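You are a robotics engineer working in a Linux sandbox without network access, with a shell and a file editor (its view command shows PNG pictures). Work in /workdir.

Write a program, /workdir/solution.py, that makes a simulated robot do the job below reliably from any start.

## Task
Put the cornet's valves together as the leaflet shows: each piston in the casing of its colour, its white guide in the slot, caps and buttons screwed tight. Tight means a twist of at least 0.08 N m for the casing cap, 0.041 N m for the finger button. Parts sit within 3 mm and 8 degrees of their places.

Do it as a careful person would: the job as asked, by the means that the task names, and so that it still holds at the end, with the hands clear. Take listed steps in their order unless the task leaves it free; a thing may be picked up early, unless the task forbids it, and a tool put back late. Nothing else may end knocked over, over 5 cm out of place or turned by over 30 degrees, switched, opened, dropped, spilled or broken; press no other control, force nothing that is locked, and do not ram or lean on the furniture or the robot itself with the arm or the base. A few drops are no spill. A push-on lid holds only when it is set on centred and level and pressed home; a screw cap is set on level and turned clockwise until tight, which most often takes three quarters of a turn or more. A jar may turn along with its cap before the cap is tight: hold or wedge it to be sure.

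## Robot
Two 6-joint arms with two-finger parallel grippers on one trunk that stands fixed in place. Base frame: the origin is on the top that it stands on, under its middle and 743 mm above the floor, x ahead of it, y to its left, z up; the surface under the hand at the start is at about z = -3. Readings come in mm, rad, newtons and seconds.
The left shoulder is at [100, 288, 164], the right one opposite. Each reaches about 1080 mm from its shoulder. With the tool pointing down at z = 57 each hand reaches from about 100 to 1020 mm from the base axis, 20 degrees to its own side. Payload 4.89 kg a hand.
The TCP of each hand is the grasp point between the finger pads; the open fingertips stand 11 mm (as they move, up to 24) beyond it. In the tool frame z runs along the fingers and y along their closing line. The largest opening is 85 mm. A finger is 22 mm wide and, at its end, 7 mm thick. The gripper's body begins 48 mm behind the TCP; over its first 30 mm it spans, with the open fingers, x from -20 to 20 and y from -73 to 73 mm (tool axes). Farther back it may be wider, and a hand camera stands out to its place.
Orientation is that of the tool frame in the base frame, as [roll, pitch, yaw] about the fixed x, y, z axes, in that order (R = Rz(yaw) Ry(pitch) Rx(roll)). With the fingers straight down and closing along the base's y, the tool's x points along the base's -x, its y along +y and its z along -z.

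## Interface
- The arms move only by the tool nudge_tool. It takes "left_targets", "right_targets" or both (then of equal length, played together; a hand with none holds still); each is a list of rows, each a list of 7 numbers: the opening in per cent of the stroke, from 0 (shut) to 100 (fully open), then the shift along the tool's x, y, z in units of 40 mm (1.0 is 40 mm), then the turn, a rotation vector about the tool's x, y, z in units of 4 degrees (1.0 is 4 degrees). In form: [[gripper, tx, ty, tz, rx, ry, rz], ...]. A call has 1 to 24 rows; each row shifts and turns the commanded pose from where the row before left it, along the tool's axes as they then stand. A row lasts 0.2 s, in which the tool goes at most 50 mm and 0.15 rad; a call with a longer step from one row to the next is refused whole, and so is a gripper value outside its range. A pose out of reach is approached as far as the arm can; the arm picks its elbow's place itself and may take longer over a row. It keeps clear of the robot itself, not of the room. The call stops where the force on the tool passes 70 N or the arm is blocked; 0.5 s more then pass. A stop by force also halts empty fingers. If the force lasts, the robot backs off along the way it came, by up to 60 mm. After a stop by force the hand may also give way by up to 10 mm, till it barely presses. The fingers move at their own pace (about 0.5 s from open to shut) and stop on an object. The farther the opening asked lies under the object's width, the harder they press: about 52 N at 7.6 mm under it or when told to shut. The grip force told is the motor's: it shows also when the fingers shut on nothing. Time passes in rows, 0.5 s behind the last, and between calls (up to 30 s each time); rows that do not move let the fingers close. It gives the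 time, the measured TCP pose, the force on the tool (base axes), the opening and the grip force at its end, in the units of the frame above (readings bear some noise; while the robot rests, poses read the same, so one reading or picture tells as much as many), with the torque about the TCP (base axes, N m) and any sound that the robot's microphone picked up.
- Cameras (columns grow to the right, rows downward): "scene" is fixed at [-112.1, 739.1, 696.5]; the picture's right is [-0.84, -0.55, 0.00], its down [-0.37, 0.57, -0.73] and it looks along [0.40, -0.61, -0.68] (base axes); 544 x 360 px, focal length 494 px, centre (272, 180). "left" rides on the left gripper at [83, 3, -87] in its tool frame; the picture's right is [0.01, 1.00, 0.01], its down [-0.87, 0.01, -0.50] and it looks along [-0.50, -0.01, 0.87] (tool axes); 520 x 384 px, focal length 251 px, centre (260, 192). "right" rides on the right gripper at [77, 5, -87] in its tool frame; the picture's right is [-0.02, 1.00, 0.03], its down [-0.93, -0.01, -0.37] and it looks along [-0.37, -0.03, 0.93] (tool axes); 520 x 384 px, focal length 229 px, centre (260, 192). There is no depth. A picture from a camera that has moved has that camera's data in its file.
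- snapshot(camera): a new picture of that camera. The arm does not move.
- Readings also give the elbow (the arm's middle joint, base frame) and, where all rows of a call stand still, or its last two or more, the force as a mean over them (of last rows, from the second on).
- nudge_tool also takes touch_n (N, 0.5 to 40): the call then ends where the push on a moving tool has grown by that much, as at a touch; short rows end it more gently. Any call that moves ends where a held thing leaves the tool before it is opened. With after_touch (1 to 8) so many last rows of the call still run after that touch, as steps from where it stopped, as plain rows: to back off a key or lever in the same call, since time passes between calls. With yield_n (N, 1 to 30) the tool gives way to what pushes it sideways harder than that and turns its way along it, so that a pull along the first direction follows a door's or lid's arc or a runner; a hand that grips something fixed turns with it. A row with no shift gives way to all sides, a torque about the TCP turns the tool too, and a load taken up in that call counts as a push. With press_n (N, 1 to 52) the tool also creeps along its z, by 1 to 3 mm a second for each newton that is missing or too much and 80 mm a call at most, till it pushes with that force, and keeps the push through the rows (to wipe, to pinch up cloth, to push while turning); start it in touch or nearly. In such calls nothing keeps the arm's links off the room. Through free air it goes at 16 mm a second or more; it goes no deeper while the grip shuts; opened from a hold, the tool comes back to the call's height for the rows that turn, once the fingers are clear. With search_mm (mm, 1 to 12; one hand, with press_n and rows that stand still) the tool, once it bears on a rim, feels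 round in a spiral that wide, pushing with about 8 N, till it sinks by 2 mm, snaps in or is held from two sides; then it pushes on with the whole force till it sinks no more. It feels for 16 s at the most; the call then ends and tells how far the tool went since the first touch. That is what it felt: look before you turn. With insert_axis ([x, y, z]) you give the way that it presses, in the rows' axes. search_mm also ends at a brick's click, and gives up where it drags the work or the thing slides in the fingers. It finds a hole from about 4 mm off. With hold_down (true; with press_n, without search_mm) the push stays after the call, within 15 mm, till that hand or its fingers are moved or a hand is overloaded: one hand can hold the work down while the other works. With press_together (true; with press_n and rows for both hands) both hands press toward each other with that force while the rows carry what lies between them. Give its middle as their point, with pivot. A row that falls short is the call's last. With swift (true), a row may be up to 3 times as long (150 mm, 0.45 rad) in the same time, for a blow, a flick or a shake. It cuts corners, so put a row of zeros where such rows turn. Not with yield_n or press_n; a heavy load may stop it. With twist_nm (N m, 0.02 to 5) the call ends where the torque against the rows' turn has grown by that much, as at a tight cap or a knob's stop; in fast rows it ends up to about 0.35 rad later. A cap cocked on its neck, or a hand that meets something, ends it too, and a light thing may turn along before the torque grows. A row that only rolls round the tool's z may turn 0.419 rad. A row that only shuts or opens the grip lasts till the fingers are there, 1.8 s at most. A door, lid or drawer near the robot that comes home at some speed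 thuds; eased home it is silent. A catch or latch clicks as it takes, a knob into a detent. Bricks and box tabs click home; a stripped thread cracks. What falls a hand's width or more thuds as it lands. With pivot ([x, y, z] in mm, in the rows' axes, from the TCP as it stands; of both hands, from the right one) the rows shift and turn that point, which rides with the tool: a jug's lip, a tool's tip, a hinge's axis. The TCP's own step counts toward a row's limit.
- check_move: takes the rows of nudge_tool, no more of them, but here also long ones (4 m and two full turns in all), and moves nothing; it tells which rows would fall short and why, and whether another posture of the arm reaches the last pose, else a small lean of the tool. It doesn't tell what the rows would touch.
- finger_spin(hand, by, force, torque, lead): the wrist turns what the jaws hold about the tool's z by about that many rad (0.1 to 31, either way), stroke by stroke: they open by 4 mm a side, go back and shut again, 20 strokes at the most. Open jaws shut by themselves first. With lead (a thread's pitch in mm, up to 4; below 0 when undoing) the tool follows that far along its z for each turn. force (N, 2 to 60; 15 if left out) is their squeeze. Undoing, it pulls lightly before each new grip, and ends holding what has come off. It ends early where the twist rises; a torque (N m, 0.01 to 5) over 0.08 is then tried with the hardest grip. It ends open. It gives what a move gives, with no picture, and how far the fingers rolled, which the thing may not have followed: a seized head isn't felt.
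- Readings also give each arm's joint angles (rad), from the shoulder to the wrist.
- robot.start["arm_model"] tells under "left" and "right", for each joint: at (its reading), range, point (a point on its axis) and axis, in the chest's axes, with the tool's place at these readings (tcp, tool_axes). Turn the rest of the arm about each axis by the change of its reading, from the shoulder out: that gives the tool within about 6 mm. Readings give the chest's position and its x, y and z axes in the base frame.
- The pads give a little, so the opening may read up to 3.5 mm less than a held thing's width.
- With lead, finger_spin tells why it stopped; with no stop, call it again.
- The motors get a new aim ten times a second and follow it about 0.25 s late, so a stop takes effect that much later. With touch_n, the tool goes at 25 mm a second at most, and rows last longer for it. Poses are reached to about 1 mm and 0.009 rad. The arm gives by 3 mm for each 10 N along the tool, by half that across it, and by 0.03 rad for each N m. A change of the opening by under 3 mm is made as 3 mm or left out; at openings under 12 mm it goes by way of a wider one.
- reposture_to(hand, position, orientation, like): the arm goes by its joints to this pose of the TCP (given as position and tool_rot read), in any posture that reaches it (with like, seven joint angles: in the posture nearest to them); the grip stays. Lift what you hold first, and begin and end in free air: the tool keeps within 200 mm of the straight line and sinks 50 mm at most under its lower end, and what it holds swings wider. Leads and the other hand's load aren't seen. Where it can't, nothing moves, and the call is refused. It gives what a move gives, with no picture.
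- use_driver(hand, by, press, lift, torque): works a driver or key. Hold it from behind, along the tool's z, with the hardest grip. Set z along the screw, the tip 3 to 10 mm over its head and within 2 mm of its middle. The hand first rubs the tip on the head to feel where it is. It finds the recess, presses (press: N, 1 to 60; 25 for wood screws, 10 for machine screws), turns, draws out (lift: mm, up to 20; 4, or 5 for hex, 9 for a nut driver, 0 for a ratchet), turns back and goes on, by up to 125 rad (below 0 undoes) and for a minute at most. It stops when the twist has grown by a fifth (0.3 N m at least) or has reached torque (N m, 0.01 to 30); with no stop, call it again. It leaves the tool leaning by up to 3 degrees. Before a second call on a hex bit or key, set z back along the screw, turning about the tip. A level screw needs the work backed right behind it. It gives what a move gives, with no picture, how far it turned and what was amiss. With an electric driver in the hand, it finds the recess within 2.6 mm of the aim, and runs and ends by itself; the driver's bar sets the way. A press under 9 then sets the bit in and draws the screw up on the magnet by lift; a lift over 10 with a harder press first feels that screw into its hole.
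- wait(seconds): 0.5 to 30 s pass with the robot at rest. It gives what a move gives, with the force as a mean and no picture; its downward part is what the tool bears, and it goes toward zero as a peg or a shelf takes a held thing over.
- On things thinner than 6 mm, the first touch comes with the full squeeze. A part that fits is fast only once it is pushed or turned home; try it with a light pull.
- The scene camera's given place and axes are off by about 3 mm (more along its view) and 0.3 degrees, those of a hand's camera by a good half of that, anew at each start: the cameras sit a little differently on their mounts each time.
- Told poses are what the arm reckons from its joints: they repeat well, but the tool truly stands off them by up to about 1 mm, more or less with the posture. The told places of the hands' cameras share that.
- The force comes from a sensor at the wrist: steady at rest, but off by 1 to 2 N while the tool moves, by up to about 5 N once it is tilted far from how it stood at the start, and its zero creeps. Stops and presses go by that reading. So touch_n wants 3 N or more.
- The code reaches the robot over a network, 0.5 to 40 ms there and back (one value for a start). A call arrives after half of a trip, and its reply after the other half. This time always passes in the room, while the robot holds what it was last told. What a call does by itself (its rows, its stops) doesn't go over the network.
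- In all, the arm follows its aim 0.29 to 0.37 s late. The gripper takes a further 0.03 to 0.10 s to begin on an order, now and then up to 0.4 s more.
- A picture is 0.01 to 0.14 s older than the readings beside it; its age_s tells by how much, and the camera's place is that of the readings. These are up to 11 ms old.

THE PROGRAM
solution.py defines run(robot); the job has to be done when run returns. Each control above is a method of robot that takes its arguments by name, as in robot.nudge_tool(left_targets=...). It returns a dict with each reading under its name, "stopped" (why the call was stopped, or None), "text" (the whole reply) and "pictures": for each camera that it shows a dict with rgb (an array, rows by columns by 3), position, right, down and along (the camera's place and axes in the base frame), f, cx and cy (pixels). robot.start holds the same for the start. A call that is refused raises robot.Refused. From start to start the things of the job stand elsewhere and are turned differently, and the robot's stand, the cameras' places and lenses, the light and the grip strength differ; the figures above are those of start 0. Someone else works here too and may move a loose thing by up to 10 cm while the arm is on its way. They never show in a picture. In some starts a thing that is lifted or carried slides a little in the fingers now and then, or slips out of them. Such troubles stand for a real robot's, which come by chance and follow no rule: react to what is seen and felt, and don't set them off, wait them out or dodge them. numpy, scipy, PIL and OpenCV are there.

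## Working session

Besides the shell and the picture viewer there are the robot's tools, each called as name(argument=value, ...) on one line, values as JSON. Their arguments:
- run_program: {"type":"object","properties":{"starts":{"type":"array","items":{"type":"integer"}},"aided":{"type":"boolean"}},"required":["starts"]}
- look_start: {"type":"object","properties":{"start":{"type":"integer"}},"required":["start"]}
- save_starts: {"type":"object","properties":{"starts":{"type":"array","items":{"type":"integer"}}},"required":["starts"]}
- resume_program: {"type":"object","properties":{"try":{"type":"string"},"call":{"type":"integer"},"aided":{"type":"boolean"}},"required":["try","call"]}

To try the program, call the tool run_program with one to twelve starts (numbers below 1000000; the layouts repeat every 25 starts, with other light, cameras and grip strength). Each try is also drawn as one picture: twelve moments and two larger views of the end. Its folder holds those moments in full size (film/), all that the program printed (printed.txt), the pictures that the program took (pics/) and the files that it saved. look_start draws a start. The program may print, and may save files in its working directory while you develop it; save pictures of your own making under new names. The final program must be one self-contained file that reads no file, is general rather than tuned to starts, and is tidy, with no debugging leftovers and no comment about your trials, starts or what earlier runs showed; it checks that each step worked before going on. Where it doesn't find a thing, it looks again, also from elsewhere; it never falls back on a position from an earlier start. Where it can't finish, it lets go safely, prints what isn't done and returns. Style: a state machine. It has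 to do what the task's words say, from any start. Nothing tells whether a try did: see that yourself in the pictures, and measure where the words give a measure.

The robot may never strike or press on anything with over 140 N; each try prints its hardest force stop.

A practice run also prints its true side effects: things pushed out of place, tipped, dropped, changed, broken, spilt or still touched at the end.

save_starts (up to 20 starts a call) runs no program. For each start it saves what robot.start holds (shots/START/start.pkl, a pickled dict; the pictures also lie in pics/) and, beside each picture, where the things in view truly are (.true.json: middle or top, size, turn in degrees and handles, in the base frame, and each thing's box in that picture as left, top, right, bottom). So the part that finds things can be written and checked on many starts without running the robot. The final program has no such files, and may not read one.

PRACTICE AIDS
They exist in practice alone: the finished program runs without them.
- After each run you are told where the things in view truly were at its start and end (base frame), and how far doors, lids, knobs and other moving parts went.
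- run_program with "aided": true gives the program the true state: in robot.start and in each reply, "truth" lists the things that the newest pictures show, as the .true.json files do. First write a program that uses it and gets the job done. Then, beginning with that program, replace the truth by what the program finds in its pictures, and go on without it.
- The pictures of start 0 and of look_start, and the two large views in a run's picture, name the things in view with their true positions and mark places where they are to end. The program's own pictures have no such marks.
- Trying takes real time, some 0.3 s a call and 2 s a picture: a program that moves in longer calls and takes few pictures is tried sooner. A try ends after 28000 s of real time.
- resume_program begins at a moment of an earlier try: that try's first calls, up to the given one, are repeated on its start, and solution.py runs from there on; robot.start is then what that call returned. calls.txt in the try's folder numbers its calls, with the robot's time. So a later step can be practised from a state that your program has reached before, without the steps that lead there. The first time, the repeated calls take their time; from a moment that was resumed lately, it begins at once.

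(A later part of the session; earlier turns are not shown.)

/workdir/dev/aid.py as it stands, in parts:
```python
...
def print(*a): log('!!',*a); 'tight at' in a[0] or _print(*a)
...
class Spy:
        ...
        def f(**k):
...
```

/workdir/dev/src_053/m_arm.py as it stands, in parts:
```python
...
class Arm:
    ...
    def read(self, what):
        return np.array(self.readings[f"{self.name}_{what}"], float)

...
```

```bash
cd /workdir && awk '$1>=428 && $1<=480' runs/054_start100/raw.txt | cut -c1-220; echo ...;  awk '$1>=535 && $1<=560' runs/054_start100/raw.txt | cut -c1-220
```

```text
428 {'left_targets': 8} [298.9, 186.7, 69.2] [-3.141, -0.004, -3.14] [-0.4, 0.5, -0.4] [-0.08, -0.03, -0.01] 27.3 None
430 {'left_targets': 14} [196.6, 127.0, 224.4] [-3.138, -0.002, 1.457] [-0.7, 0.9, 0.6] [-0.14, -0.11, 0.03] 27.3 None
431 {'left_targets': 5, 'touch_n': 10.0} [196.5, 126.7, 201.9] [3.14, 0.004, 1.458] [-0.6, 0.5, 0.1] [-0.07, -0.11, 0.03] 27.3 None
432 {'left_targets': 19, 'touch_n': 4.5} [197.0, 126.9, 182.1] [3.14, 0.004, 1.458] [-0.2, 0.6, -0.1] [-0.08, -0.03, 0.04] 27.3 None
433 {'left_targets': 2, 'touch_n': 10.69} [197.0, 127.1, 172.6] [3.136, -0.009, 1.449] [2.3, 0.6, 0.3] [-0.08, -0.1, 0.01] 27.3 None
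434 {'left_targets': 11, 'touch_n': 4.3} [197.1, 126.5, 169.0] [3.138, -0.009, 1.449] [0.7, -0.1, 0.0] [-0.12, -0.08, 0.03] 27.3 stopped in row 6 (left hand): the force on the tool changed 
435 {'left_targets': 1} [196.7, 127.5, 173.7] [3.138, 0.005, 1.457] [2.6, 0.5, -0.2] [-0.15, -0.13, 0.02] 27.3 None
436 {'left_targets': 1, 'touch_n': 9.98} [196.6, 127.6, 173.8] [3.138, 0.007, 1.457] [2.8, -1.7, -0.6] [-0.15, -0.11, 0.03] 27.3 None
437 {'left_targets': 11, 'touch_n': 5.2} [196.7, 127.6, 171.0] [3.136, 0.009, 1.457] [-0.1, 1.0, 0.1] [-0.15, -0.13, 0.03] 27.3 stopped in row 8 (left hand): the force on the tool changed 
438 {'left_targets': 1} [197.0, 127.7, 173.1] [-3.139, -0.003, 1.457] [2.3, -3.4, -0.3] [-0.09, -0.19, 0.0] 27.3 None
439 {'left_targets': 1, 'touch_n': 8.96} [196.7, 127.5, 173.2] [-3.14, -0.003, 1.457] [3.7, -2.7, -0.3] [-0.1, -0.16, 0.02] 27.3 None
440 {'left_targets': 11, 'touch_n': 4.9} [196.7, 127.6, 171.5] [3.141, 0.0, 1.457] [1.8, -3.1, -0.1] [-0.09, -0.14, 0.0] 26.7 stopped in row 5 (left hand): the force on the tool changed 
441 {'left_targets': 1} [196.6, 127.4, 173.3] [3.14, -0.004, 1.459] [6.3, -4.9, -1.4] [-0.16, -0.22, 0.01] 26.7 None
442 {'left_targets': 1, 'touch_n': 14.96} [196.4, 127.1, 173.3] [3.14, -0.009, 1.459] [6.9, -0.7, -1.0] [-0.09, -0.2, 0.0] 26.7 None
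443 {'left_targets': 11, 'touch_n': 5.6} [196.2, 126.9, 171.2] [3.134, -0.007, 1.461] [4.5, -1.4, -0.2] [-0.14, -0.13, 0.03] 26.7 stopped in row 6 (left hand): the force on the tool changed 
444 {'left_targets': 1} [196.5, 127.2, 173.7] [-3.134, -0.002, 1.452] [9.2, 0.7, -1.2] [-0.12, -0.12, 0.0] 26.7 None
445 {'left_targets': 1, 'touch_n': 18.07} [196.5, 126.7, 173.9] [-3.133, -0.002, 1.454] [7.1, 2.1, 0.0] [-0.03, -0.15, 0.01] 26.7 None
446 {'left_targets': 11, 'touch_n': 4.6} [196.4, 126.6, 171.2] [-3.136, -0.005, 1.454] [3.0, 2.3, 0.8] [-0.04, -0.16, 0.04] 26.7 stopped in row 5 (left hand): the force on the tool changed 
447 {'left_targets': 1} [196.8, 126.4, 172.7] [-3.131, -0.002, 1.454] [4.1, 1.8, -0.6] [-0.03, -0.15, 0.03] 26.7 None
448 {'left_targets': 1, 'touch_n': 14.76} [196.8, 126.4, 172.7] [-3.131, -0.002, 1.454] [4.0, 2.0, -0.7] [-0.07, -0.16, 0.03] 26.7 None
449 {'left_targets': 11, 'touch_n': 5.3} [196.6, 126.6, 171.1] [-3.13, 0.0, 1.454] [1.1, 0.3, 0.7] [-0.05, -0.02, 0.04] 26.7 stopped in row 6 (left hand): the force on the tool changed 
450 {'left_targets': 1} [197.1, 126.1, 173.1] [3.14, 0.002, 1.454] [-0.2, 1.8, -0.3] [0.0, -0.04, 0.02] 26.7 None
451 {'left_targets': 1, 'touch_n': 10.81} [197.3, 127.5, 174.1] [3.14, 0.004, 1.454] [-0.1, 0.5, 0.0] [-0.06, -0.02, 0.01] 26.7 None
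452 {'left_targets': 11, 'touch_n': 4.61} [197.4, 126.8, 167.4] [3.138, 0.004, 1.463] [-0.9, 0.5, 1.0] [-0.1, -0.14, 0.04] 25.9 stopped in row 9 (left hand): the force on the tool changed 
453 {'left_targets': 1} [197.6, 126.8, 168.4] [3.142, 0.0, 1.454] [4.1, -5.5, -13.1] [-0.17, -0.17, 0.03] 25.7 None
454 {'left_targets': 1} [197.6, 126.9, 168.7] [3.141, 0.004, 1.454] [4.4, -5.4, -11.0] [-0.12, -0.07, 0.01] 25.7 None
455 {'left_targets': 6, 'twist_nm': 0.08} [197.7, 126.9, 168.6] [3.14, 0.002, 0.879] [4.8, -1.4, -0.7] [0.01, -0.15, 0.03] 25.7 None
456 {'left_targets': 3} [197.7, 126.8, 168.6] [3.14, 0.0, 0.879] [-0.4, 0.1, 0.3] [-0.01, -0.07, 0.02] 32.7 None
457 {'left_targets': 12} [196.6, 127.7, 164.0] [3.14, -0.002, 2.045] [-0.4, 0.6, 0.1] [-0.09, -0.06, 0.02] 32.7 None
458 {'left_targets': 3} [197.1, 127.9, 164.2] [3.14, -0.002, 2.047] [3.3, 3.0, 0.4] [-0.1, -0.09, 0.02] 27.3 None
459 {'left_targets': 12, 'twist_nm': 0.1} [198.2, 127.9, 163.9] [3.136, 0.002, 0.868] [3.3, 2.7, 0.0] [0.03, -0.24, 0.03] 27.3 None
460 {'left_targets': 3} [198.2, 127.9, 163.9] [3.136, 0.002, 0.868] [-0.8, 0.1, -0.2] [-0.03, -0.1, 0.02] 32.4 None
461 {'left_targets': 12} [196.1, 127.2, 163.8] [-3.14, -0.005, 2.046] [-0.6, 0.6, 0.0] [-0.11, -0.09, 0.01] 32.4 None
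462 {'left_targets': 3} [197.1, 127.8, 163.9] [3.14, -0.005, 2.047] [5.0, 4.4, -0.1] [-0.02, -0.23, 0.01] 26.7 None
463 {'left_targets': 12, 'twist_nm': 0.1} [198.3, 127.9, 163.6] [3.138, -0.005, 0.866] [8.1, 6.0, 0.4] [0.02, -0.24, 0.04] 26.7 None
464 {'left_targets': 3} [198.4, 127.9, 163.5] [3.138, -0.005, 0.866] [-0.7, 0.5, 0.3] [-0.09, -0.08, 0.03] 32.4 None
465 {'left_targets': 12} [195.0, 126.4, 163.6] [-3.135, 0.004, 2.042] [0.5, 0.0, 0.3] [-0.03, -0.06, 0.01] 32.4 None
466 {'left_targets': 3} [197.4, 127.5, 164.0] [3.14, 0.004, 2.046] [8.8, 6.5, 0.0] [-0.01, -0.2, 0.01] 27.3 None
467 {'left_targets': 12, 'twist_nm': 0.1} [198.0, 127.5, 163.7] [3.136, 0.002, 0.862] [11.1, 2.6, 0.2] [0.08, -0.2, 0.03] 27.3 None
468 {'left_targets': 3} [198.1, 127.5, 163.7] [3.136, 0.002, 0.862] [-0.7, 0.1, 0.3] [-0.04, -0.12, 0.02] 32.4 None
469 {'left_targets': 12} [194.4, 126.7, 163.6] [-3.136, -0.004, 2.044] [0.3, 0.5, -0.1] [-0.09, -0.06, 0.02] 32.4 None
470 {'left_targets': 3} [197.0, 127.9, 163.9] [3.136, -0.003, 2.047] [8.3, 6.0, 0.1] [0.02, -0.22, 0.04] 26.5 None
471 {'left_targets': 12, 'twist_nm': 0.1} [198.2, 127.6, 163.9] [3.14, -0.009, 0.867] [10.2, 2.5, 0.2] [-0.01, -0.14, 0.0] 26.5 None
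472 {'left_targets': 3} [198.3, 127.6, 163.9] [3.14, -0.007, 0.867] [-0.6, 0.6, -0.1] [-0.11, -0.09, 0.0] 32.1 None
473 {'left_targets': 12} [194.6, 127.3, 163.7] [-3.14, 0.005, 2.045] [0.5, 0.1, 0.9] [-0.05, -0.1, -0.01] 32.1 None
474 {'left_targets': 3} [196.3, 128.5, 164.2] [3.136, 0.004, 2.049] [8.6, 6.1, -0.1] [0.07, -0.36, 0.04] 26.7 None
475 {'left_targets': 12, 'twist_nm': 0.1} [198.7, 128.2, 164.3] [3.138, -0.009, 0.867] [11.2, 7.3, -0.6] [0.07, -0.44, 0.02] 26.7 None
476 {'left_targets': 3} [198.7, 128.2, 164.3] [3.138, -0.011, 0.867] [-0.6, 0.4, -0.4] [-0.07, -0.09, 0.01] 32.1 None
477 {'left_targets': 12} [194.8, 126.4, 164.3] [-3.136, 0.001, 2.051] [3.6, 2.0, -0.5] [-0.08, -0.1, 0.0] 32.4 None
478 {'left_targets': 3} [197.0, 127.9, 164.7] [-3.141, 0.002, 2.051] [8.9, 6.0, 1.9] [0.11, -0.21, 0.02] 27.3 None
479 {'left_targets': 12, 'twist_nm': 0.1} [198.1, 127.9, 164.4] [3.136, -0.004, 0.866] [13.2, 5.4, 0.9] [-0.01, -0.24, 0.04] 27.3 None
480 {'left_targets': 3} [198.2, 127.8, 164.4] [3.136, -0.002, 0.867] [-0.7, 0.6, 0.4] [-0.09, -0.08, 0.02] 32.4 None
...
535 {'left_targets': 12, 'twist_nm': 0.1} [196.6, 126.0, 164.9] [3.138, 0.001, 0.861] [37.4, 11.1, -0.1] [0.21, -0.97, -0.01] 26.5 None
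536 {'left_targets': 3} [196.7, 125.9, 164.8] [3.136, 0.002, 0.859] [-0.7, 0.8, 0.0] [-0.11, -0.08, 0.01] 32.7 None
537 {'left_targets': 12} [191.7, 128.2, 164.9] [-3.129, -0.009, 2.045] [19.6, 14.1, 3.0] [0.19, -0.51, 0.11] 35.6 None
538 {'left_targets': 3} [195.6, 130.2, 165.6] [3.136, -0.008, 2.052] [32.4, 24.7, 4.8] [0.41, -0.8, 0.16] 26.7 None
539 {'left_targets': 12, 'twist_nm': 0.1} [199.9, 129.9, 165.3] [3.14, -0.015, 0.867] [50.7, 23.5, 1.1] [0.3, -1.03, 0.12] 26.7 None
540 {'left_targets': 3} [193.0, 127.7, 164.3] [-3.135, 0.002, 0.876] [26.3, 13.8, 1.3] [0.23, -0.75, 0.59] 34.3 None
541 {'left_targets': 12} [192.0, 128.3, 164.7] [-3.129, -0.005, 2.049] [22.0, 16.8, 2.8] [0.16, -0.6, 0.13] 35.1 None
542 {'left_targets': 3} [195.3, 130.8, 165.2] [3.137, -0.01, 2.049] [34.2, 25.6, 2.6] [0.36, -0.67, 0.21] 26.7 None
543 {'left_targets': 12, 'twist_nm': 0.1} [200.0, 130.0, 164.9] [3.138, -0.018, 0.865] [50.5, 21.8, -0.3] [0.33, -1.24, 0.11] 26.7 None
544 {'left_targets': 3} [192.9, 127.7, 164.4] [-3.135, 0.0, 0.876] [25.1, 13.1, 0.1] [0.19, -0.72, 0.55] 34.3 None
545 {'left_targets': 12} [192.6, 127.7, 164.6] [-3.131, -0.005, 2.047] [21.6, 13.6, 2.6] [0.2, -0.57, 0.1] 35.1 None
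546 {'left_targets': 3} [195.5, 130.3, 165.1] [3.14, -0.012, 2.054] [33.9, 25.0, 1.9] [0.24, -0.74, 0.16] 26.7 None
547 {'left_targets': 12, 'twist_nm': 0.1} [199.8, 129.8, 165.0] [3.141, -0.017, 0.866] [50.9, 22.1, 3.1] [0.34, -1.02, 0.08] 26.7 None
548 {'left_targets': 3} [193.1, 127.5, 164.2] [-3.135, 0.0, 0.878] [26.1, 14.8, 4.6] [0.23, -0.72, 0.6] 34.3 None
549 {'left_targets': 12} [191.8, 128.3, 164.5] [-3.128, -0.005, 2.049] [20.0, 15.0, 3.3] [0.18, -0.62, 0.1] 35.9 None
550 {'left_targets': 3} [195.6, 130.5, 165.0] [-3.141, -0.012, 2.049] [32.1, 24.7, 2.5] [0.45, -0.82, 0.17] 26.7 None
551 {'left_targets': 12, 'twist_nm': 0.1} [199.7, 129.8, 165.0] [3.138, -0.018, 0.864] [50.5, 21.3, -0.1] [0.39, -1.07, 0.11] 26.7 None
552 {'left_targets': 7} [199.4, 128.8, 165.9] [-3.131, -0.014, 0.866] [0.9, -2.0, 0.6] [0.0, 0.17, 0.02] 26.7 stopped in row 4 (left hand): the force on the tool passed i
554 {'left_targets': 17} [198.6, 128.2, 166.2] [-3.138, -0.075, 0.902] [-1.6, -0.4, 0.2] [-0.11, -0.36, -0.01] 26.7 stopped in row 5 (left hand): the force on the tool passed i
555 {'left_targets': 7} [198.9, 129.2, 183.3] [-3.138, -0.077, 0.902] [-0.9, 2.9, -8.6] [0.04, 0.01, 0.04] 4.9 stopped in row 5 (left hand): the force on the tool passed i
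557 {'left_targets': 24} [200.1, 128.6, 176.4] [-3.103, -0.079, 1.019] [-3.6, 2.7, -1.8] [-0.17, -0.2, 0.06] 5.1 stopped in row 5 (left hand): the force on the tool passed i
558 {'left_targets': 5} [200.6, 128.4, 211.6] [-3.098, -0.077, 1.019] [-0.7, 0.5, 0.6] [-0.07, -0.08, 0.0] 0.0 stopped in row 5 (left hand): the held thing left the tool; 
559 {'left_targets': 3} [200.6, 128.4, 211.6] [-3.098, -0.077, 1.019] [-0.6, 0.4, 0.5] [-0.05, -0.07, 0.0] 12.7 None
```

```bash
cd /workdir && cat dev/src/m_arm.py
```

```text
# ---------------------------------------------------------------------------------- moving the arms

class Setback(Exception):
    """A step did not work out; the state machine goes on from what it then sees and feels."""


SQUEEZE = 4.5                # how far under a part's width the fingers are told to close
GIVE = 0.4                   # mm that arm and pads yield for each newton along the tool; half that across it
TRAVEL_MARGIN = 12.0
OVER_SMALL_PARTS, OVER_PISTONS = 58.0, 125.0
SELF_MARGIN = 28.0
SHOULDER_ROOM = 90.0
SHOULDER_TUCKED_IN = 0.25   # from this swing on, the shoulder is turned away from the work
TRAVEL_WEIGHTS = np.array([1.0, 1.0, 0.8, 0.5, 0.5, 0.15])
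DETOUR = 0.3                # what a posture costs more each time that a way through it was found blocked


def parked(swing):
    """Joint angles with the arm drawn back and the hand high over the table."""
    return np.array([swing, -0.38, 0.8, 0.42, math.pi / 2, 0.0])


class Arm:
    """One arm with its gripper and camera. It keeps track of the commanded pose, which rows are relative to."""

    def __init__(self, robot, readings, bench, name):
        self.robot, self.readings, self.bench, self.name, self.side = robot, readings, bench, name, SIDES[name]
        self.aim, self.opening = self.pose, self.gap
        self.unloaded = self.read("wrist_force")
        self.other = None
        self.held = None        # the part in the fingers, in the tool frame
        self.mount_error = np.zeros(6)
        self.cornet = None      # where this arm's own camera sees it

    def read(self, what):
        return np.array(self.readings[f"{self.name}_{what}"], float)

    @property
    def pose(self):
        return Pose(self.read("position"), Rotation.from_euler("xyz", self.read("tool_rot")).as_matrix())

    @property
    def gap(self):
        return float(np.clip(self.read("finger_gap"), 0, FULL_OPENING))

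    @property
    def load(self):
        """The force on the tool, less what the sensor last read in free air."""
        return self.read("wrist_force") - self.unloaded

    @property
    def joints(self):
        return joint_angles(self.side, self.aim)

    def links(self):
        return arm_shape(self.side, self.joints)[1]

    def look(self):
        self.readings.update(self.robot.wait(seconds=0.8))
        picture = self.robot.snapshot(camera=self.name)["pictures"][self.name]
        arms = [Cone(a - r * unit(b - a), b + r * unit(b - a), r + 8) for arm in (self, self.other) for a, b, r in arm.links()[:3]]
        return View(picture, self.pose, self.gap, self.mount_error, arms)

    # Plain moves

    def follow(self, path, opening=None, push=None, **limits):
        """Plays the poses, pushing with that many newtons at most. Gives why it stopped early, or None."""
        self.opening = self.opening if opening is None else float(opening)
        for first in range(0, len(path), 24):
            piece = path[first:first + 24]
            if push:
                limits["touch_n"] = float(np.clip(push + self.load @ unit(piece.p[-1] - self.aim.p), 3, 40))
            try:
                reply = self.robot.nudge_tool(**self.rows(piece), **limits)
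            except self.robot.Refused as refusal:
                raise Setback(f"a move was refused: {refusal}")
            self.readings.update(reply)
            load = norm(self.load)
            relieved = self.pose.backed(GIVE * self.load @ self.pose.R[:, 2] * (load > 6))
            miss = norm(relieved.p - piece.p[-1])
            if reply["stopped"] or miss > 8 + GIVE * load or norm(self.pose.turn_to(piece[-1])) > 4:
                self.aim = relieved
                return reply["stopped"] or "the arm fell short"
            self.aim = piece[-1].toward(self.pose, 0.5 * (load < 1.5))
            if miss > 3:        # the robot has given way after an earlier stop
                self.aim = self.aim.backed(-self.aim.into(relieved.p)[2])
        return None

    def rows(self, path):
        starts = Pose.stack([self.aim, path])
        rows = [[100 * self.opening / FULL_OPENING, *start.into(end.p) / 40, *start.turn_to(end) / 4] for start, end in zip(starts, path)]
        return {f"{self.name}_targets": np.array(rows).tolist()}

    def move(self, goal, **limits):
        return self.follow(line_between(self.aim, goal), **limits)

    def grip(self, opening):
        self.follow(Pose.stack([self.aim] * 3), opening)

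    def go(self, path):
        """Follows a path through free air."""
        stopped = self.follow(path)
        if stopped:
            raise Setback(f"the {self.name} arm was stopped on its way: {stopped}")
        if norm(self.load) > 15:
            raise Setback(f"the {self.name} hand has met something")
        self.unloaded = self.read("wrist_force")
        self.check_hold()

    def feel(self, goal, push, step=5.0):
        """Moves toward the goal till it pushes with that many newtons. Tells whether that ended the move."""
        stopped = self.follow(line_between(self.aim, goal, step), push=push)
        self.check_hold()
        if stopped and "asked" not in stopped:
            raise Setback(f"the {self.name} arm was stopped: {stopped}")
        return bool(stopped)

    def close_on(self, part, hard=False):
        """Shuts the fingers. Tells whether something as wide as the part is between them."""
        self.grip(0 if hard else max(part.width - SQUEEZE, 0))
        return self.grips(part)

    def grips(self, part):
        return abs(self.gap - part.width) < 2.2

    def check_hold(self):
        if self.held and not self.grips(self.held):
            raise Setback(f"the {self.held.kind.name} has left the fingers")

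    def let_go(self, opening):
        self.held = None
        self.grip(opening)

    # Room to move

    def hand(self, opening, held=None):
        return np.concatenate([hand_spheres(opening)] + ([held.spheres()] if held else []))

    def body(self, joints, hand):
        """Centres and radii of spheres round the hand, the wrist and the long links."""
        tool, links = arm_shape(self.side, joints)
        wrist = np.concatenate([beads(*link, 4) for link in links[5:8]], -2)
        rest = np.concatenate([beads(*link, count) for link, count in zip(links[2:5], (9, 3, 9))], -2)
        return (tool.out(hand[:, :3]), hand[:, 3]), (wrist[..., :3], wrist[..., 3]), (rest[..., :3], rest[..., 3])

    def least_swing(self, solids):
        """How far outward the arm may swing before its shoulder, which then comes forward, gets near something."""
        swings = np.arange(SHOULDER_TUCKED_IN, -2.0, -0.02)
        shoulder = beads(*arm_shape(self.side, np.outer(swings, np.eye(6)[0]))[1][1], 4)[..., :3]
        free = (distance_to(solids, shoulder, SHOULDER_ROOM).min(-1) >= SHOULDER_ROOM) & bool(self.bench.cornet)
        return swings[max(np.cumprod(free).sum() - 1, 0)]

    def can_stand(self, joints, hand):
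        """Which of these postures keep the joints in range and the arm off the robot and the bench."""
        fine = ((joints > JOINT_LOW) & (joints < JOINT_HIGH)).all(-1)
        solids = self.bench.solids()
        fine &= joints[:, 0] > min(self.least_swing(solids), self.joints[0] - 0.002)
        if fine.any():
            groups, links = self.body(joints[fine], hand), arm_shape(self.side, joints[fine])[1]
            *post, thickness = self.other.links()[0]
            pairs = [*itertools.product(groups, (MAST, (*post, thickness + 5))), *itertools.product(groups[:2], links[:3])]
            spare = [(distance_to_segment(centres, start[..., None, :], end[..., None, :]) - radii - radius).min(-1) - SELF_MARGIN
                     for (centres, radii), (start, end, radius) in pairs]
            spare += [(distance_to(solids, centres, 80.0) - radii).min(-1) - 18 for centres, radii in groups[1:]]
            fine[fine] = np.min(spare, 0) > 0
        return fine

    def passes(self, joints, hand, links):
        """Which of these postures keep clear of these links of the other arm."""
        gaps = [(distance_to_segment(centres, start, end) - radii - radius).min(-1)
                for centres, radii in self.body(joints, hand) for start, end, radius in links]
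        return np.min(gaps, 0) > 32

    @staticmethod
    def clearance(poses, hand, solids):
        return (distance_to(solids, poses.out(hand[:, :3]), 60.0) - hand[:, 3]).min(-1)

    def headroom(self, poses, hand):
        """How high the hand passes over parts that are not accounted for, which may stand anywhere."""
        tall = self.bench.lacks_piston and not (self.held or self.other.held)
        return poses.out(hand[:, :3])[..., 2].min(-1) - self.bench.level - (OVER_PISTONS if tall else OVER_SMALL_PARTS)

    def sweep(self, start, end, pace=1.0):
        """Joint angles from start to end, a row apart at that share of the full speed."""
        count = 1
        while True:
            joints = np.linspace(start, end, count + 1)
            poses = arm_shape(self.side, joints)[0]
            turns = Rotation.from_matrix(np.swapaxes(poses.R[:-1], 1, 2) @ poses.R[1:]).magnitude()
            excess = max(norm(np.diff(poses.p, axis=0)).max() / 36, turns.max() / 0.13) / pace
            if excess <= 1:
                return joints
            count = math.ceil(count * excess)

    def roadmap(self, goal, hand, solids):
        """Postures to pass through on the way to a pose, the present one and the goal's first, and the hand's room at each."""
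        ends, rng = Pose.stack([self.aim, goal]), np.random.default_rng(0)
        stops = [ends] + [ends.shifted(rise * UP) for rise in (30, 70, 130, 200, 280, 360)] + [ends.backed(50), ends.backed(120)]
        stops.append(Pose(rng.uniform((180, -400, 240), (600, 400, 480), (40, 3)), tool_axes(rng.uniform(-170, 170, 40))))
        for back in np.linspace(15, 110, 24):
            lean = Rotation.from_rotvec(rng.normal(0, 0.003 * back, 3)).as_matrix()
            stops.append(Pose(ends.backed(back).p + rng.normal(0, 0.1 * back, 3), ends.R @ lean))
        stops = Pose.stack(stops)
        nodes, margins = joint_angles(self.side, stops), self.clearance(stops, hand, solids)
        usable = self.can_stand(nodes, hand) & (margins > TRAVEL_MARGIN)
        usable[usable] = self.passes(nodes[usable], hand, self.other.links())
        usable[:2] = True
        return nodes[usable], np.minimum(margins[usable] - 1.5, TRAVEL_MARGIN)

    def routes(self, goal):
        """Free ways to a pose, the shortest first. The roadmap's edges are checked only when a way leads along them."""
        hand, solids = self.hand(self.gap, self.held), self.bench.solids()
        nodes, margins = self.roadmap(goal, hand, solids)
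        costs = norm((nodes[:, None] - nodes) * TRAVEL_WEIGHTS) + 0.05

        def has_room(joints):
            return self.can_stand(joints, hand).all() and self.passes(joints, hand, self.other.links()).all()

        @functools.cache
        def is_free(a, b):
            joints = np.linspace(nodes[a], nodes[b], 3 * len(self.sweep(nodes[a], nodes[b])))[1:]
            poses = arm_shape(self.side, joints)[0]
            headroom = self.headroom(poses, hand)
            return (headroom.min() > min(headroom[0], headroom[-1], 0) - 10
                    and self.clearance(poses, hand, solids).min() > min(margins[a], margins[b])
                    and has_room(joints[norm((joints - nodes[0]) * TRAVEL_WEIGHTS) > getaway]))

        getaway = 0 if has_room(nodes[:1]) else 0.06
        for _ in range(400):
            before, chain = dijkstra(costs, indices=1, return_predecessors=True)[1], [0]
            if before[0] < 0:
                return
            while chain[-1] != 1:
                chain.append(before[chain[-1]])
            edges = sorted(zip(chain, chain[1:]), key=min)
            struck = next((edge for edge in edges if not is_free(*edge)), None)
            if not struck:
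                legs = [self.sweep(nodes[a], nodes[b], np.clip(margins[[a, b]].min() / 8, 0.3, 1)) for a, b in zip(chain, chain[1:])]
                yield arm_shape(self.side, np.concatenate([leg[1:] for leg in legs]))[0]
                struck = max(edges, key=costs.item)
            costs[struck] = costs[struck[::-1]] = 0
            costs[struck, :] += DETOUR * (costs[struck, :] > 0)

    def go_round(self, onward):
        """Goes to the first of these poses, if the robot too finds the way and the other poses in reach."""
        for path in itertools.islice(self.routes(onward[0]), 5):
            if self.robot_agrees(Pose.stack([path, onward])):
                self.go(path)
                return True
        return False

    def robot_agrees(self, path):
        """Asks the robot whether it reaches the path, thinned to one call."""
        thinned = path[np.unique(np.linspace(0, len(path) - 1, 24).round().astype(int))]
        try:
            return "fall short" not in self.robot.check_move(**self.rows(thinned))["text"]
        except self.robot.Refused:
            return False

    def back_off(self, opening=None):
        """Draws the hand upward or backward till it and what it holds are in free air, with room to go to that opening."""
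        solids, openings = self.bench.solids(), [self.gap] if opening is None else np.linspace(self.gap, opening, 5)
        hand = np.concatenate([self.hand(gap, self.held) for gap in openings])

        def worth(path):
            grazing = np.minimum.accumulate(np.minimum(self.clearance(path, hand_spheres(self.opening), solids) + 1, 0))
            room = np.minimum(self.clearance(path, hand, solids), TRAVEL_MARGIN + 3) + np.minimum(self.headroom(path, hand), 0) / 10
            return room + 20 * grazing + 20 * self.can_stand(joint_angles(self.side, path), hand)

        paths = [self.aim.shifted(np.outer(np.arange(0, 141, 7), way)) for way in (UP, -self.aim.R[:, 2])]
        path = max(paths, key=lambda path: worth(path).max())
        self.follow(path[1:1 + np.argmax(worth(path))])

    def park(self, suits=lambda links: True):
        """Lifts the arm out of the way, to a posture whose links suit. Tells whether there was one."""
        for swing in (0.3, 0.1, -0.1, -0.3, 0.7, -0.7, 1.1, 1.5, 2.0, 2.6):
            joints = parked(swing)
            if not suits(arm_shape(self.side, joints)[1]) or not self.can_stand(joints[None], self.hand(self.opening))[0]:
                continue
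            if np.abs(joints - self.joints).max() < 0.02 or self.go_round(arm_shape(self.side, joints[None])[0]):
                return True
        return False

    def travel(self, goal, then=None, opening=None):
        """Goes to the goal, from where the poses 'then' have to be in reach too. Tells whether there was a way."""
        onward = Pose.stack([goal] if then is None else [goal, then])
        joints, hand = joint_angles(self.side, onward), self.hand(self.gap if opening is None else opening, self.held)
        if not self.can_stand(joints, hand).all():
            return False
        if self.other.aim.p[2] < 500 or not self.passes(joints, hand, self.other.links()).all():
            if not self.other.park(lambda links: self.passes(joints, hand, links).all()):
                return False
        if opening not in (None, self.opening):
            self.back_off(opening)
            self.grip(opening)
        return self.go_round(onward)

    # Looking closely

    def viewpoints(self, target, radius, pitches, without):
        """Poses from which the camera sees a ball round the target, the way to the camera at each, and how good the view is."""
        yaw, pitch, depth = np.array(list(itertools.product(range(0, 360, 15), pitches, (45, 70, 105, 150, 210)))).T
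        poses = Pose.putting(np.c_[38 - 0.25 * depth, 0 * depth, depth], target, tool_axes(yaw, pitch))
        hand, solids = self.hand(FULL_OPENING), self.bench.solids()
        poses = poses[self.clearance(poses, hand, solids) > TRAVEL_MARGIN + 3]
        poses = poses[self.headroom(poses, hand) > 0]
        poses = poses[self.can_stand(joint_angles(self.side, poses), hand + (0, 0, 0, 8))]
        sights = poses.out(CAMERA_PLACE) - target
        rim = target + radius * np.r_[heading(np.arange(0, 360, 60)), [UP]]
        rays = rim[:, None] + unit(sights[:, None] + target - rim)[:, :, None] * np.arange(8, 170, 8)[:, None]
        hidden = distance_to(self.bench.solids(without), rays, 10.0) < 1
        for start, end, thickness in arm_shape(self.side, joint_angles(self.side, poses))[1][:3]:
            hidden |= distance_to_segment(rays, start[:, None, None], end[:, None, None]) < thickness + 5
        return poses, unit(sights), (1.02 - hidden.any(-1).mean(-1)) ** 3 / norm(sights)

    def look_around(self, target, radius, count, pitches=(-20, 0, 20, 40), without=None, side=None):
        """Takes close pictures of a place from different sides, or from as near as it can to one side."""
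        poses, sights, worth = self.viewpoints(target, radius, pitches, without)
        if side is not None:
            worth *= np.exp(-(angle_between(sights, side) / 30) ** 2)
        views = []
        for _ in range(count + 8):
            if len(views) == count or not worth.any():
                break
            best = np.argmax(worth)
            if self.travel(poses[best], opening=FULL_OPENING):
                views.append(self.look())
                worth *= np.minimum(angle_between(sights, sights[best]) / 55, 1)
            worth[angle_between(sights, sights[best]) < 8] = 0
        return views
```

```bash
cd /workdir && awk '$1>=480 && $1<=535' runs/054_start100/raw.txt | cut -c1-200; sed -n '455,472p' runs/054_start100/calls.txt | cut -c1-600
```

```text
480 {'left_targets': 3} [198.2, 127.8, 164.4] [3.136, -0.002, 0.867] [-0.7, 0.6, 0.4] [-0.09, -0.08, 0.02] 32.4 None
481 {'left_targets': 12} [194.4, 126.4, 163.8] [-3.135, -0.003, 2.049] [5.9, 3.5, -0.7] [0.01, -0.12, 0.01] 33.2 None
482 {'left_targets': 3} [197.1, 127.3, 164.3] [3.141, -0.003, 2.049] [11.5, 8.8, 1.8] [0.05, -0.21, 0.02] 27.3 None
483 {'left_targets': 12, 'twist_nm': 0.1} [198.0, 127.6, 164.0] [3.137, -0.001, 0.862] [16.8, 6.2, -0.2] [0.2, -0.39, 0.02] 27.3 None
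484 {'left_targets': 3} [198.1, 127.5, 164.0] [3.137, -0.001, 0.864] [-0.7, 0.2, -0.4] [-0.05, -0.1, 0.0] 32.4 None
485 {'left_targets': 12} [194.3, 126.4, 164.3] [-3.133, 0.0, 2.044] [6.4, 4.2, -0.6] [0.0, -0.14, 0.03] 33.2 None
486 {'left_targets': 3} [197.1, 127.7, 164.5] [3.138, -0.002, 2.045] [16.0, 7.4, 0.5] [0.04, -0.3, 0.01] 27.3 None
487 {'left_targets': 12, 'twist_nm': 0.1} [197.7, 127.3, 164.5] [3.14, -0.005, 0.859] [18.4, 8.8, 0.3] [0.06, -0.55, 0.05] 27.3 None
488 {'left_targets': 3} [197.8, 127.2, 164.4] [3.139, -0.005, 0.861] [-0.7, 0.7, 0.4] [-0.1, -0.1, 0.03] 32.4 None
489 {'left_targets': 12} [194.2, 126.6, 164.2] [-3.13, -0.002, 2.045] [5.7, 4.3, 0.2] [0.02, -0.24, 0.02] 33.2 None
490 {'left_targets': 3} [196.7, 128.1, 164.6] [3.14, -0.003, 2.045] [14.9, 10.7, 1.4] [0.1, -0.36, 0.06] 26.7 None
491 {'left_targets': 12, 'twist_nm': 0.1} [198.4, 127.9, 164.5] [3.14, -0.005, 0.862] [18.6, 9.0, 0.4] [0.03, -0.51, 0.04] 26.7 None
492 {'left_targets': 3} [198.5, 127.9, 164.5] [3.14, -0.005, 0.864] [-0.8, 0.4, 0.0] [-0.07, -0.11, 0.02] 32.1 None
493 {'left_targets': 12} [194.7, 125.4, 164.3] [-3.134, 0.002, 2.046] [10.4, 3.6, 1.3] [0.02, -0.28, 0.0] 33.2 None
494 {'left_targets': 3} [197.8, 126.3, 164.9] [3.141, 0.005, 2.042] [21.0, 7.2, -0.1] [0.02, -0.51, -0.01] 26.5 None
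495 {'left_targets': 12, 'twist_nm': 0.1} [196.8, 126.3, 164.4] [3.14, 0.005, 0.859] [17.6, 4.6, 0.1] [0.0, -0.49, 0.0] 26.5 None
496 {'left_targets': 3} [196.9, 126.2, 164.4] [3.14, 0.005, 0.859] [-0.4, 0.2, 0.2] [-0.03, -0.05, 0.0] 32.1 None
497 {'left_targets': 12} [194.5, 126.0, 164.4] [-3.132, -0.003, 2.044] [10.3, 4.4, -1.4] [-0.02, -0.28, 0.01] 33.2 None
498 {'left_targets': 3} [196.7, 127.8, 164.4] [3.14, 0.0, 2.044] [18.9, 8.8, -0.2] [0.18, -0.38, 0.04] 27.3 None
499 {'left_targets': 12, 'twist_nm': 0.1} [196.3, 125.6, 164.5] [3.141, 0.002, 0.862] [16.9, 5.3, -0.1] [-0.11, -0.39, 0.0] 26.5 None
500 {'left_targets': 3} [196.4, 125.5, 164.4] [3.14, 0.002, 0.862] [-0.2, 1.0, 0.0] [-0.15, -0.01, 0.0] 32.1 None
501 {'left_targets': 12} [194.1, 127.2, 164.4] [-3.131, -0.003, 2.042] [7.3, 4.3, 1.7] [-0.01, -0.3, 0.03] 33.2 None
502 {'left_targets': 3} [196.3, 128.8, 164.7] [-3.142, -0.002, 2.047] [14.7, 10.4, 0.9] [0.14, -0.36, 0.05] 27.3 None
503 {'left_targets': 12, 'twist_nm': 0.1} [198.3, 128.1, 164.8] [-3.141, -0.005, 0.864] [23.0, 6.8, 0.1] [0.07, -0.58, 0.07] 27.3 None
504 {'left_targets': 3} [198.4, 128.0, 164.7] [-3.141, -0.005, 0.864] [-0.7, 0.6, 0.0] [-0.09, -0.1, 0.04] 32.7 None
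505 {'left_targets': 12} [193.4, 127.0, 164.3] [-3.135, 0.0, 2.046] [8.3, 5.9, 1.8] [0.04, -0.24, 0.04] 34.0 None
506 {'left_targets': 3} [196.2, 128.6, 164.7] [3.138, 0.002, 2.047] [21.8, 11.1, -0.1] [0.23, -0.51, 0.07] 26.5 None
507 {'left_targets': 12, 'twist_nm': 0.1} [198.0, 127.8, 164.7] [3.138, -0.009, 0.861] [25.8, 8.8, 0.0] [0.12, -0.62, 0.01] 26.7 None
508 {'left_targets': 3} [198.1, 127.8, 164.7] [3.138, -0.009, 0.861] [-0.6, 0.3, -0.2] [-0.05, -0.08, 0.0] 32.1 None
509 {'left_targets': 12} [193.5, 126.5, 164.4] [-3.131, 0.002, 2.04] [14.0, 5.5, 0.5] [0.02, -0.36, 0.01] 34.0 None
510 {'left_targets': 3} [196.8, 127.9, 164.7] [-3.142, 0.005, 2.046] [24.1, 8.5, -0.5] [0.15, -0.62, 0.06] 27.3 None
511 {'left_targets': 12, 'twist_nm': 0.1} [197.0, 126.2, 164.6] [3.14, 0.004, 0.86] [25.3, 6.0, -0.2] [0.01, -0.57, 0.02] 26.5 None
512 {'left_targets': 3} [197.1, 126.1, 164.5] [3.14, 0.004, 0.86] [-0.4, 0.4, -0.2] [-0.06, -0.02, 0.03] 32.1 None
513 {'left_targets': 12} [193.5, 127.4, 164.7] [-3.133, 0.0, 2.044] [12.9, 7.1, 0.7] [0.04, -0.34, 0.01] 34.0 None
514 {'left_targets': 3} [196.4, 128.4, 165.1] [3.14, -0.004, 2.044] [21.4, 11.2, 0.1] [0.2, -0.63, 0.07] 27.3 None
515 {'left_targets': 12, 'twist_nm': 0.1} [196.3, 125.8, 164.8] [3.136, 0.005, 0.859] [21.6, 3.7, 0.6] [0.04, -0.5, 0.12] 26.5 None
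516 {'left_targets': 3} [196.4, 125.7, 164.8] [3.136, 0.005, 0.86] [-0.4, 0.7, -0.2] [-0.11, -0.04, 0.01] 32.1 None
517 {'left_targets': 12} [193.4, 127.6, 164.1] [-3.14, -0.005, 2.044] [10.9, 5.8, 3.8] [0.07, -0.33, 0.03] 33.5 None
518 {'left_targets': 3} [196.0, 129.0, 164.6] [3.138, -0.009, 2.047] [18.4, 9.2, 4.0] [0.14, -0.57, 0.04] 27.3 None
519 {'left_targets': 12, 'twist_nm': 0.1} [199.2, 128.8, 164.7] [-3.14, -0.01, 0.859] [32.0, 6.7, -1.2] [0.32, -0.44, 0.05] 27.3 None
520 {'left_targets': 3} [199.3, 128.8, 164.6] [-3.136, -0.01, 0.859] [-0.7, 0.4, 0.2] [-0.05, -0.09, 0.01] 32.1 None
521 {'left_targets': 12} [193.2, 127.5, 164.3] [-3.135, 0.0, 2.046] [13.5, 5.9, 3.6] [0.08, -0.36, 0.03] 34.0 None
522 {'left_targets': 3} [196.5, 128.6, 164.8] [3.14, -0.002, 2.052] [26.0, 11.2, 1.3] [0.15, -0.67, 0.06] 27.3 None
523 {'left_targets': 12, 'twist_nm': 0.1} [198.6, 128.6, 164.7] [3.138, -0.006, 0.868] [35.1, 10.4, -1.2] [0.18, -0.75, 0.05] 27.3 None
524 {'left_targets': 3} [198.7, 128.5, 164.6] [3.138, -0.006, 0.868] [-0.9, 0.7, 0.0] [-0.1, -0.13, -0.01] 32.1 None
525 {'left_targets': 12} [192.8, 127.2, 164.4] [-3.135, 0.0, 2.044] [18.8, 10.2, 0.1] [0.08, -0.43, 0.04] 34.3 None
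526 {'left_targets': 3} [196.1, 129.0, 165.0] [3.135, -0.005, 2.047] [26.9, 14.4, -0.5] [0.35, -0.76, 0.1] 27.3 None
527 {'left_targets': 12, 'twist_nm': 0.1} [198.9, 128.9, 164.7] [3.133, -0.011, 0.859] [39.2, 14.4, -0.8] [0.23, -1.02, 0.09] 27.3 None
528 {'left_targets': 3} [199.0, 128.9, 164.7] [3.133, -0.011, 0.859] [-1.0, 0.4, -0.7] [-0.05, -0.13, 0.02] 32.1 None
529 {'left_targets': 12} [192.8, 126.9, 164.6] [-3.131, -0.002, 2.046] [22.4, 9.7, 2.5] [0.15, -0.53, 0.03] 34.8 None
530 {'left_targets': 3} [196.5, 128.5, 165.2] [-3.14, -0.005, 2.046] [35.5, 19.9, 2.6] [0.22, -0.72, 0.09] 26.5 None
531 {'left_targets': 12, 'twist_nm': 0.1} [198.5, 128.3, 165.1] [3.14, -0.009, 0.862] [42.7, 17.3, -0.3] [0.2, -0.97, 0.08] 26.7 None
532 {'left_targets': 3} [198.7, 128.3, 165.1] [3.141, -0.007, 0.862] [-0.9, 0.2, -0.2] [-0.05, -0.11, 0.01] 32.7 None
533 {'left_targets': 12} [192.6, 126.7, 164.5] [-3.131, -0.005, 2.045] [24.1, 13.4, 1.8] [0.18, -0.54, 0.07] 35.9 None
534 {'left_targets': 3} [196.4, 128.8, 165.2] [3.14, -0.003, 2.053] [36.7, 22.3, 2.2] [0.28, -0.61, 0.09] 27.3 None
535 {'left_targets': 12, 'twist_nm': 0.1} [196.6, 126.0, 164.9] [3.138, 0.001, 0.861] [37.4, 11.1, -0.1] [0.21, -0.97, -0.01] 26.5 None
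455 790.2 s nudge_tool
456 792.0 s nudge_tool
457 795.0 s nudge_tool
458 796.4 s nudge_tool
459 799.4 s nudge_tool
460 801.2 s nudge_tool
461 804.2 s nudge_tool
462 805.6 s nudge_tool
463 809.4 s nudge_tool
464 811.2 s nudge_tool
465 814.2 s nudge_tool
466 815.6 s nudge_tool
467 819.0 s nudge_tool
468 820.8 s nudge_tool
469 823.8 s nudge_tool
470 825.2 s nudge_tool
471 828.2 s nudge_tool
472 830.0 s nudge_tool
```

```bash
cd /workdir
cat > dev/t_lat.py <<'E'
import sys,glob,re,numpy as np
for d in sorted(glob.glob('runs/'+sys.argv[1])):
    try: L=open(d+'/raw.txt').read().split('\n')
    except: continue
    out=[];cur=[];last=-99
    for l in L:
        if 'twist_nm' in l:
            n=int(l.split()[0]); v=[eval(x) for x in re.findall(r'\[[^\]]*\]',l)]
            if n-last>25 and cur: out.append(cur); cur=[]
            last=n; cur.append(np.hypot(*v[2][:2]))
    if cur: out.append(cur)
    print(d[5:],' '.join('%.0f/%.0f(%d)'%(np.median(c),max(c),len(c)) for c in out))
E
python3 dev/t_lat.py '05[34]*'; python3 dev/t_lat.py '04[67]*'
```

```text
053_start88 3/5(13) 4/5(13) 1/4(20) 2/4(8) 1/1(2) 2/3(10) 1/3(12)
053_start89 5/10(14) 5/7(13) 5/7(21) 2/4(9) 6/7(9) 2/6(12)
053_start90 7/8(12) 5/8(12) 4/5(18) 1/2(8) 1/2(8) 1/5(10)
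053_start91 1/1(11) 4/7(11) 3/4(15) 2/6(8) 1/1(8) 1/1(9)
053_start92 4/4(13) 4/6(14) 4/5(18) 0/1(10) 2/2(10) 1/1(12)
053_start93 5/5(11) 4/7(11) 4/6(16) 0/1(8) 1/2(8) 1/2(10)
053_start94 5/6(12) 4/8(12) 3/5(17) 0/2(10) 1/3(10) 1/3(11)
053_start95 3/5(14) 1/5(14) 1/1(1) 0/0(1) 1/2(24) 1/2(10) 1/1(9) 1/2(13)
053_start97 7/8(11) 4/4(10) 4/7(16) 5/5(8) 2/4(8) 3/5(10)
054_start100 22/56(25)
054_start101 3/4(13) 1/3(13) 1/5(18) 4/6(10) 1/1(1) 1/1(10) 1/1(11)
054_start102 4/7(15) 1/1(15) 3/6(22) 1/3(11) 1/2(11) 1/5(13)
054_start103 1/2(10) 1/1(10) 1/1(15) 1/1(8) 1/1(8) 1/3(9)
054_start104 3/6(14) 4/6(14) 3/6(22) 2/4(10) 1/2(10) 2/2(13)
054_start105 4/8(10) 5/7(10) 4/7(15) 1/5(8) 1/3(8) 3/5(10)
054_start106 0/1(15) 4/6(16) 4/6(24) 1/1(11) 1/3(11) 1/3(13)
054_start107 4/7(14) 3/4(15) 4/7(24) 1/3(10) 1/6(11) 4/6(13)
054_start108 5/6(15) 0/0(1) 2/6(16) 4/5(27) 1/2(10) 2/3(11) 1/4(13)
046_start63 3/6(16) 2/5(13) 2/5(20) 1/3(10) 3/6(10) 1/1(12)
046_start65 0/1(12) 5/6(12) 0/4(19) 3/5(8) 1/1(8) 1/2(10)
046_start67 4/4(13) 3/5(13) 3/6(18) 1/2(10) 3/7(11) 2/4(12)
046_start72 1/1(11) 1/1(1) 1/1(1) 1/1(1) 4/4(10) 3/5(17) 2/2(1) 1/1(1) 2/2(1) 1/1(1) 2/2(1) 2/2(1) 1/1(1) 2/2(1) 1/1(1) 1/1(1) 1/1(1) 0/0(1) 2/2(1) 1/1(1) 1/1(1) 1/1(1) 2/2(1) 1/1(1) 1/1(1) 1/1(1) 2/2(1) 2/2(1) 1/1(1) 2/2(1) 2/2(1) 2/2(1) 1/1(1) 1/1(1) 1/1(1) 1/1(1) 2/2(1) 1/1(1) 2/2(1) 2/2(1) 2/2(1) 2/2(1) 2/2(1) 1/1(1) 1/1(1)
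046_start75 3/6(14) 6/8(12) 3/4(18) 0/3(10) 3/4(10) 1/4(11)
046_start76 3/4(12) 4/7(12) 3/5(17) 2/3(10) 2/5(10) 1/3(11)
046_start77 4/7(15) 7/11(15) 7/9(24) 1/4(11) 4/4(11) 1/4(13)
046_start78 3/5(11) 1/5(10) 4/6(15) 2/3(8) 4/5(8) 2/3(9)
046_start81 3/4(17) 0/0(1) 3/5(15) 1/4(26) 0/1(11) 1/1(11) 1/1(14)
047_start65 5/8(12) 1/9(12) 4/5(19) 1/4(8) 0/1(8) 1/2(10)
047_start72 1/4(11) 4/5(11) 3/4(16) 4/5(8) 1/2(8) 1/1(1)
047_start79 3/5(14) 3/5(14) 2/4(21) 1/4(10) 1/2(10) 1/3(12)
047_start80 1/4(10) 1/4(10) 3/4(15) 1/1(8) 0/2(9) 1/1(10)
047_start82 4/7(15) 3/4(14) 3/7(22) 0/3(10) 1/4(10) 0/1(13)
047_start83 3/6(36) 1/2(15) 3/6(36) 1/3(10) 1/3(10) 1/4(14)
047_start84 3/5(14) 4/5(15) 3/5(23) 1/2(10) 3/4(10) 1/1(1) 2/4(12)
047_start85 1/4(13) 3/5(13) 3/6(18) 1/2(10) 1/4(10) 1/2(12)
047_start86 1/6(10) 4/5(10) 4/8(14) 1/3(8) 1/3(8) 1/1(9)
```

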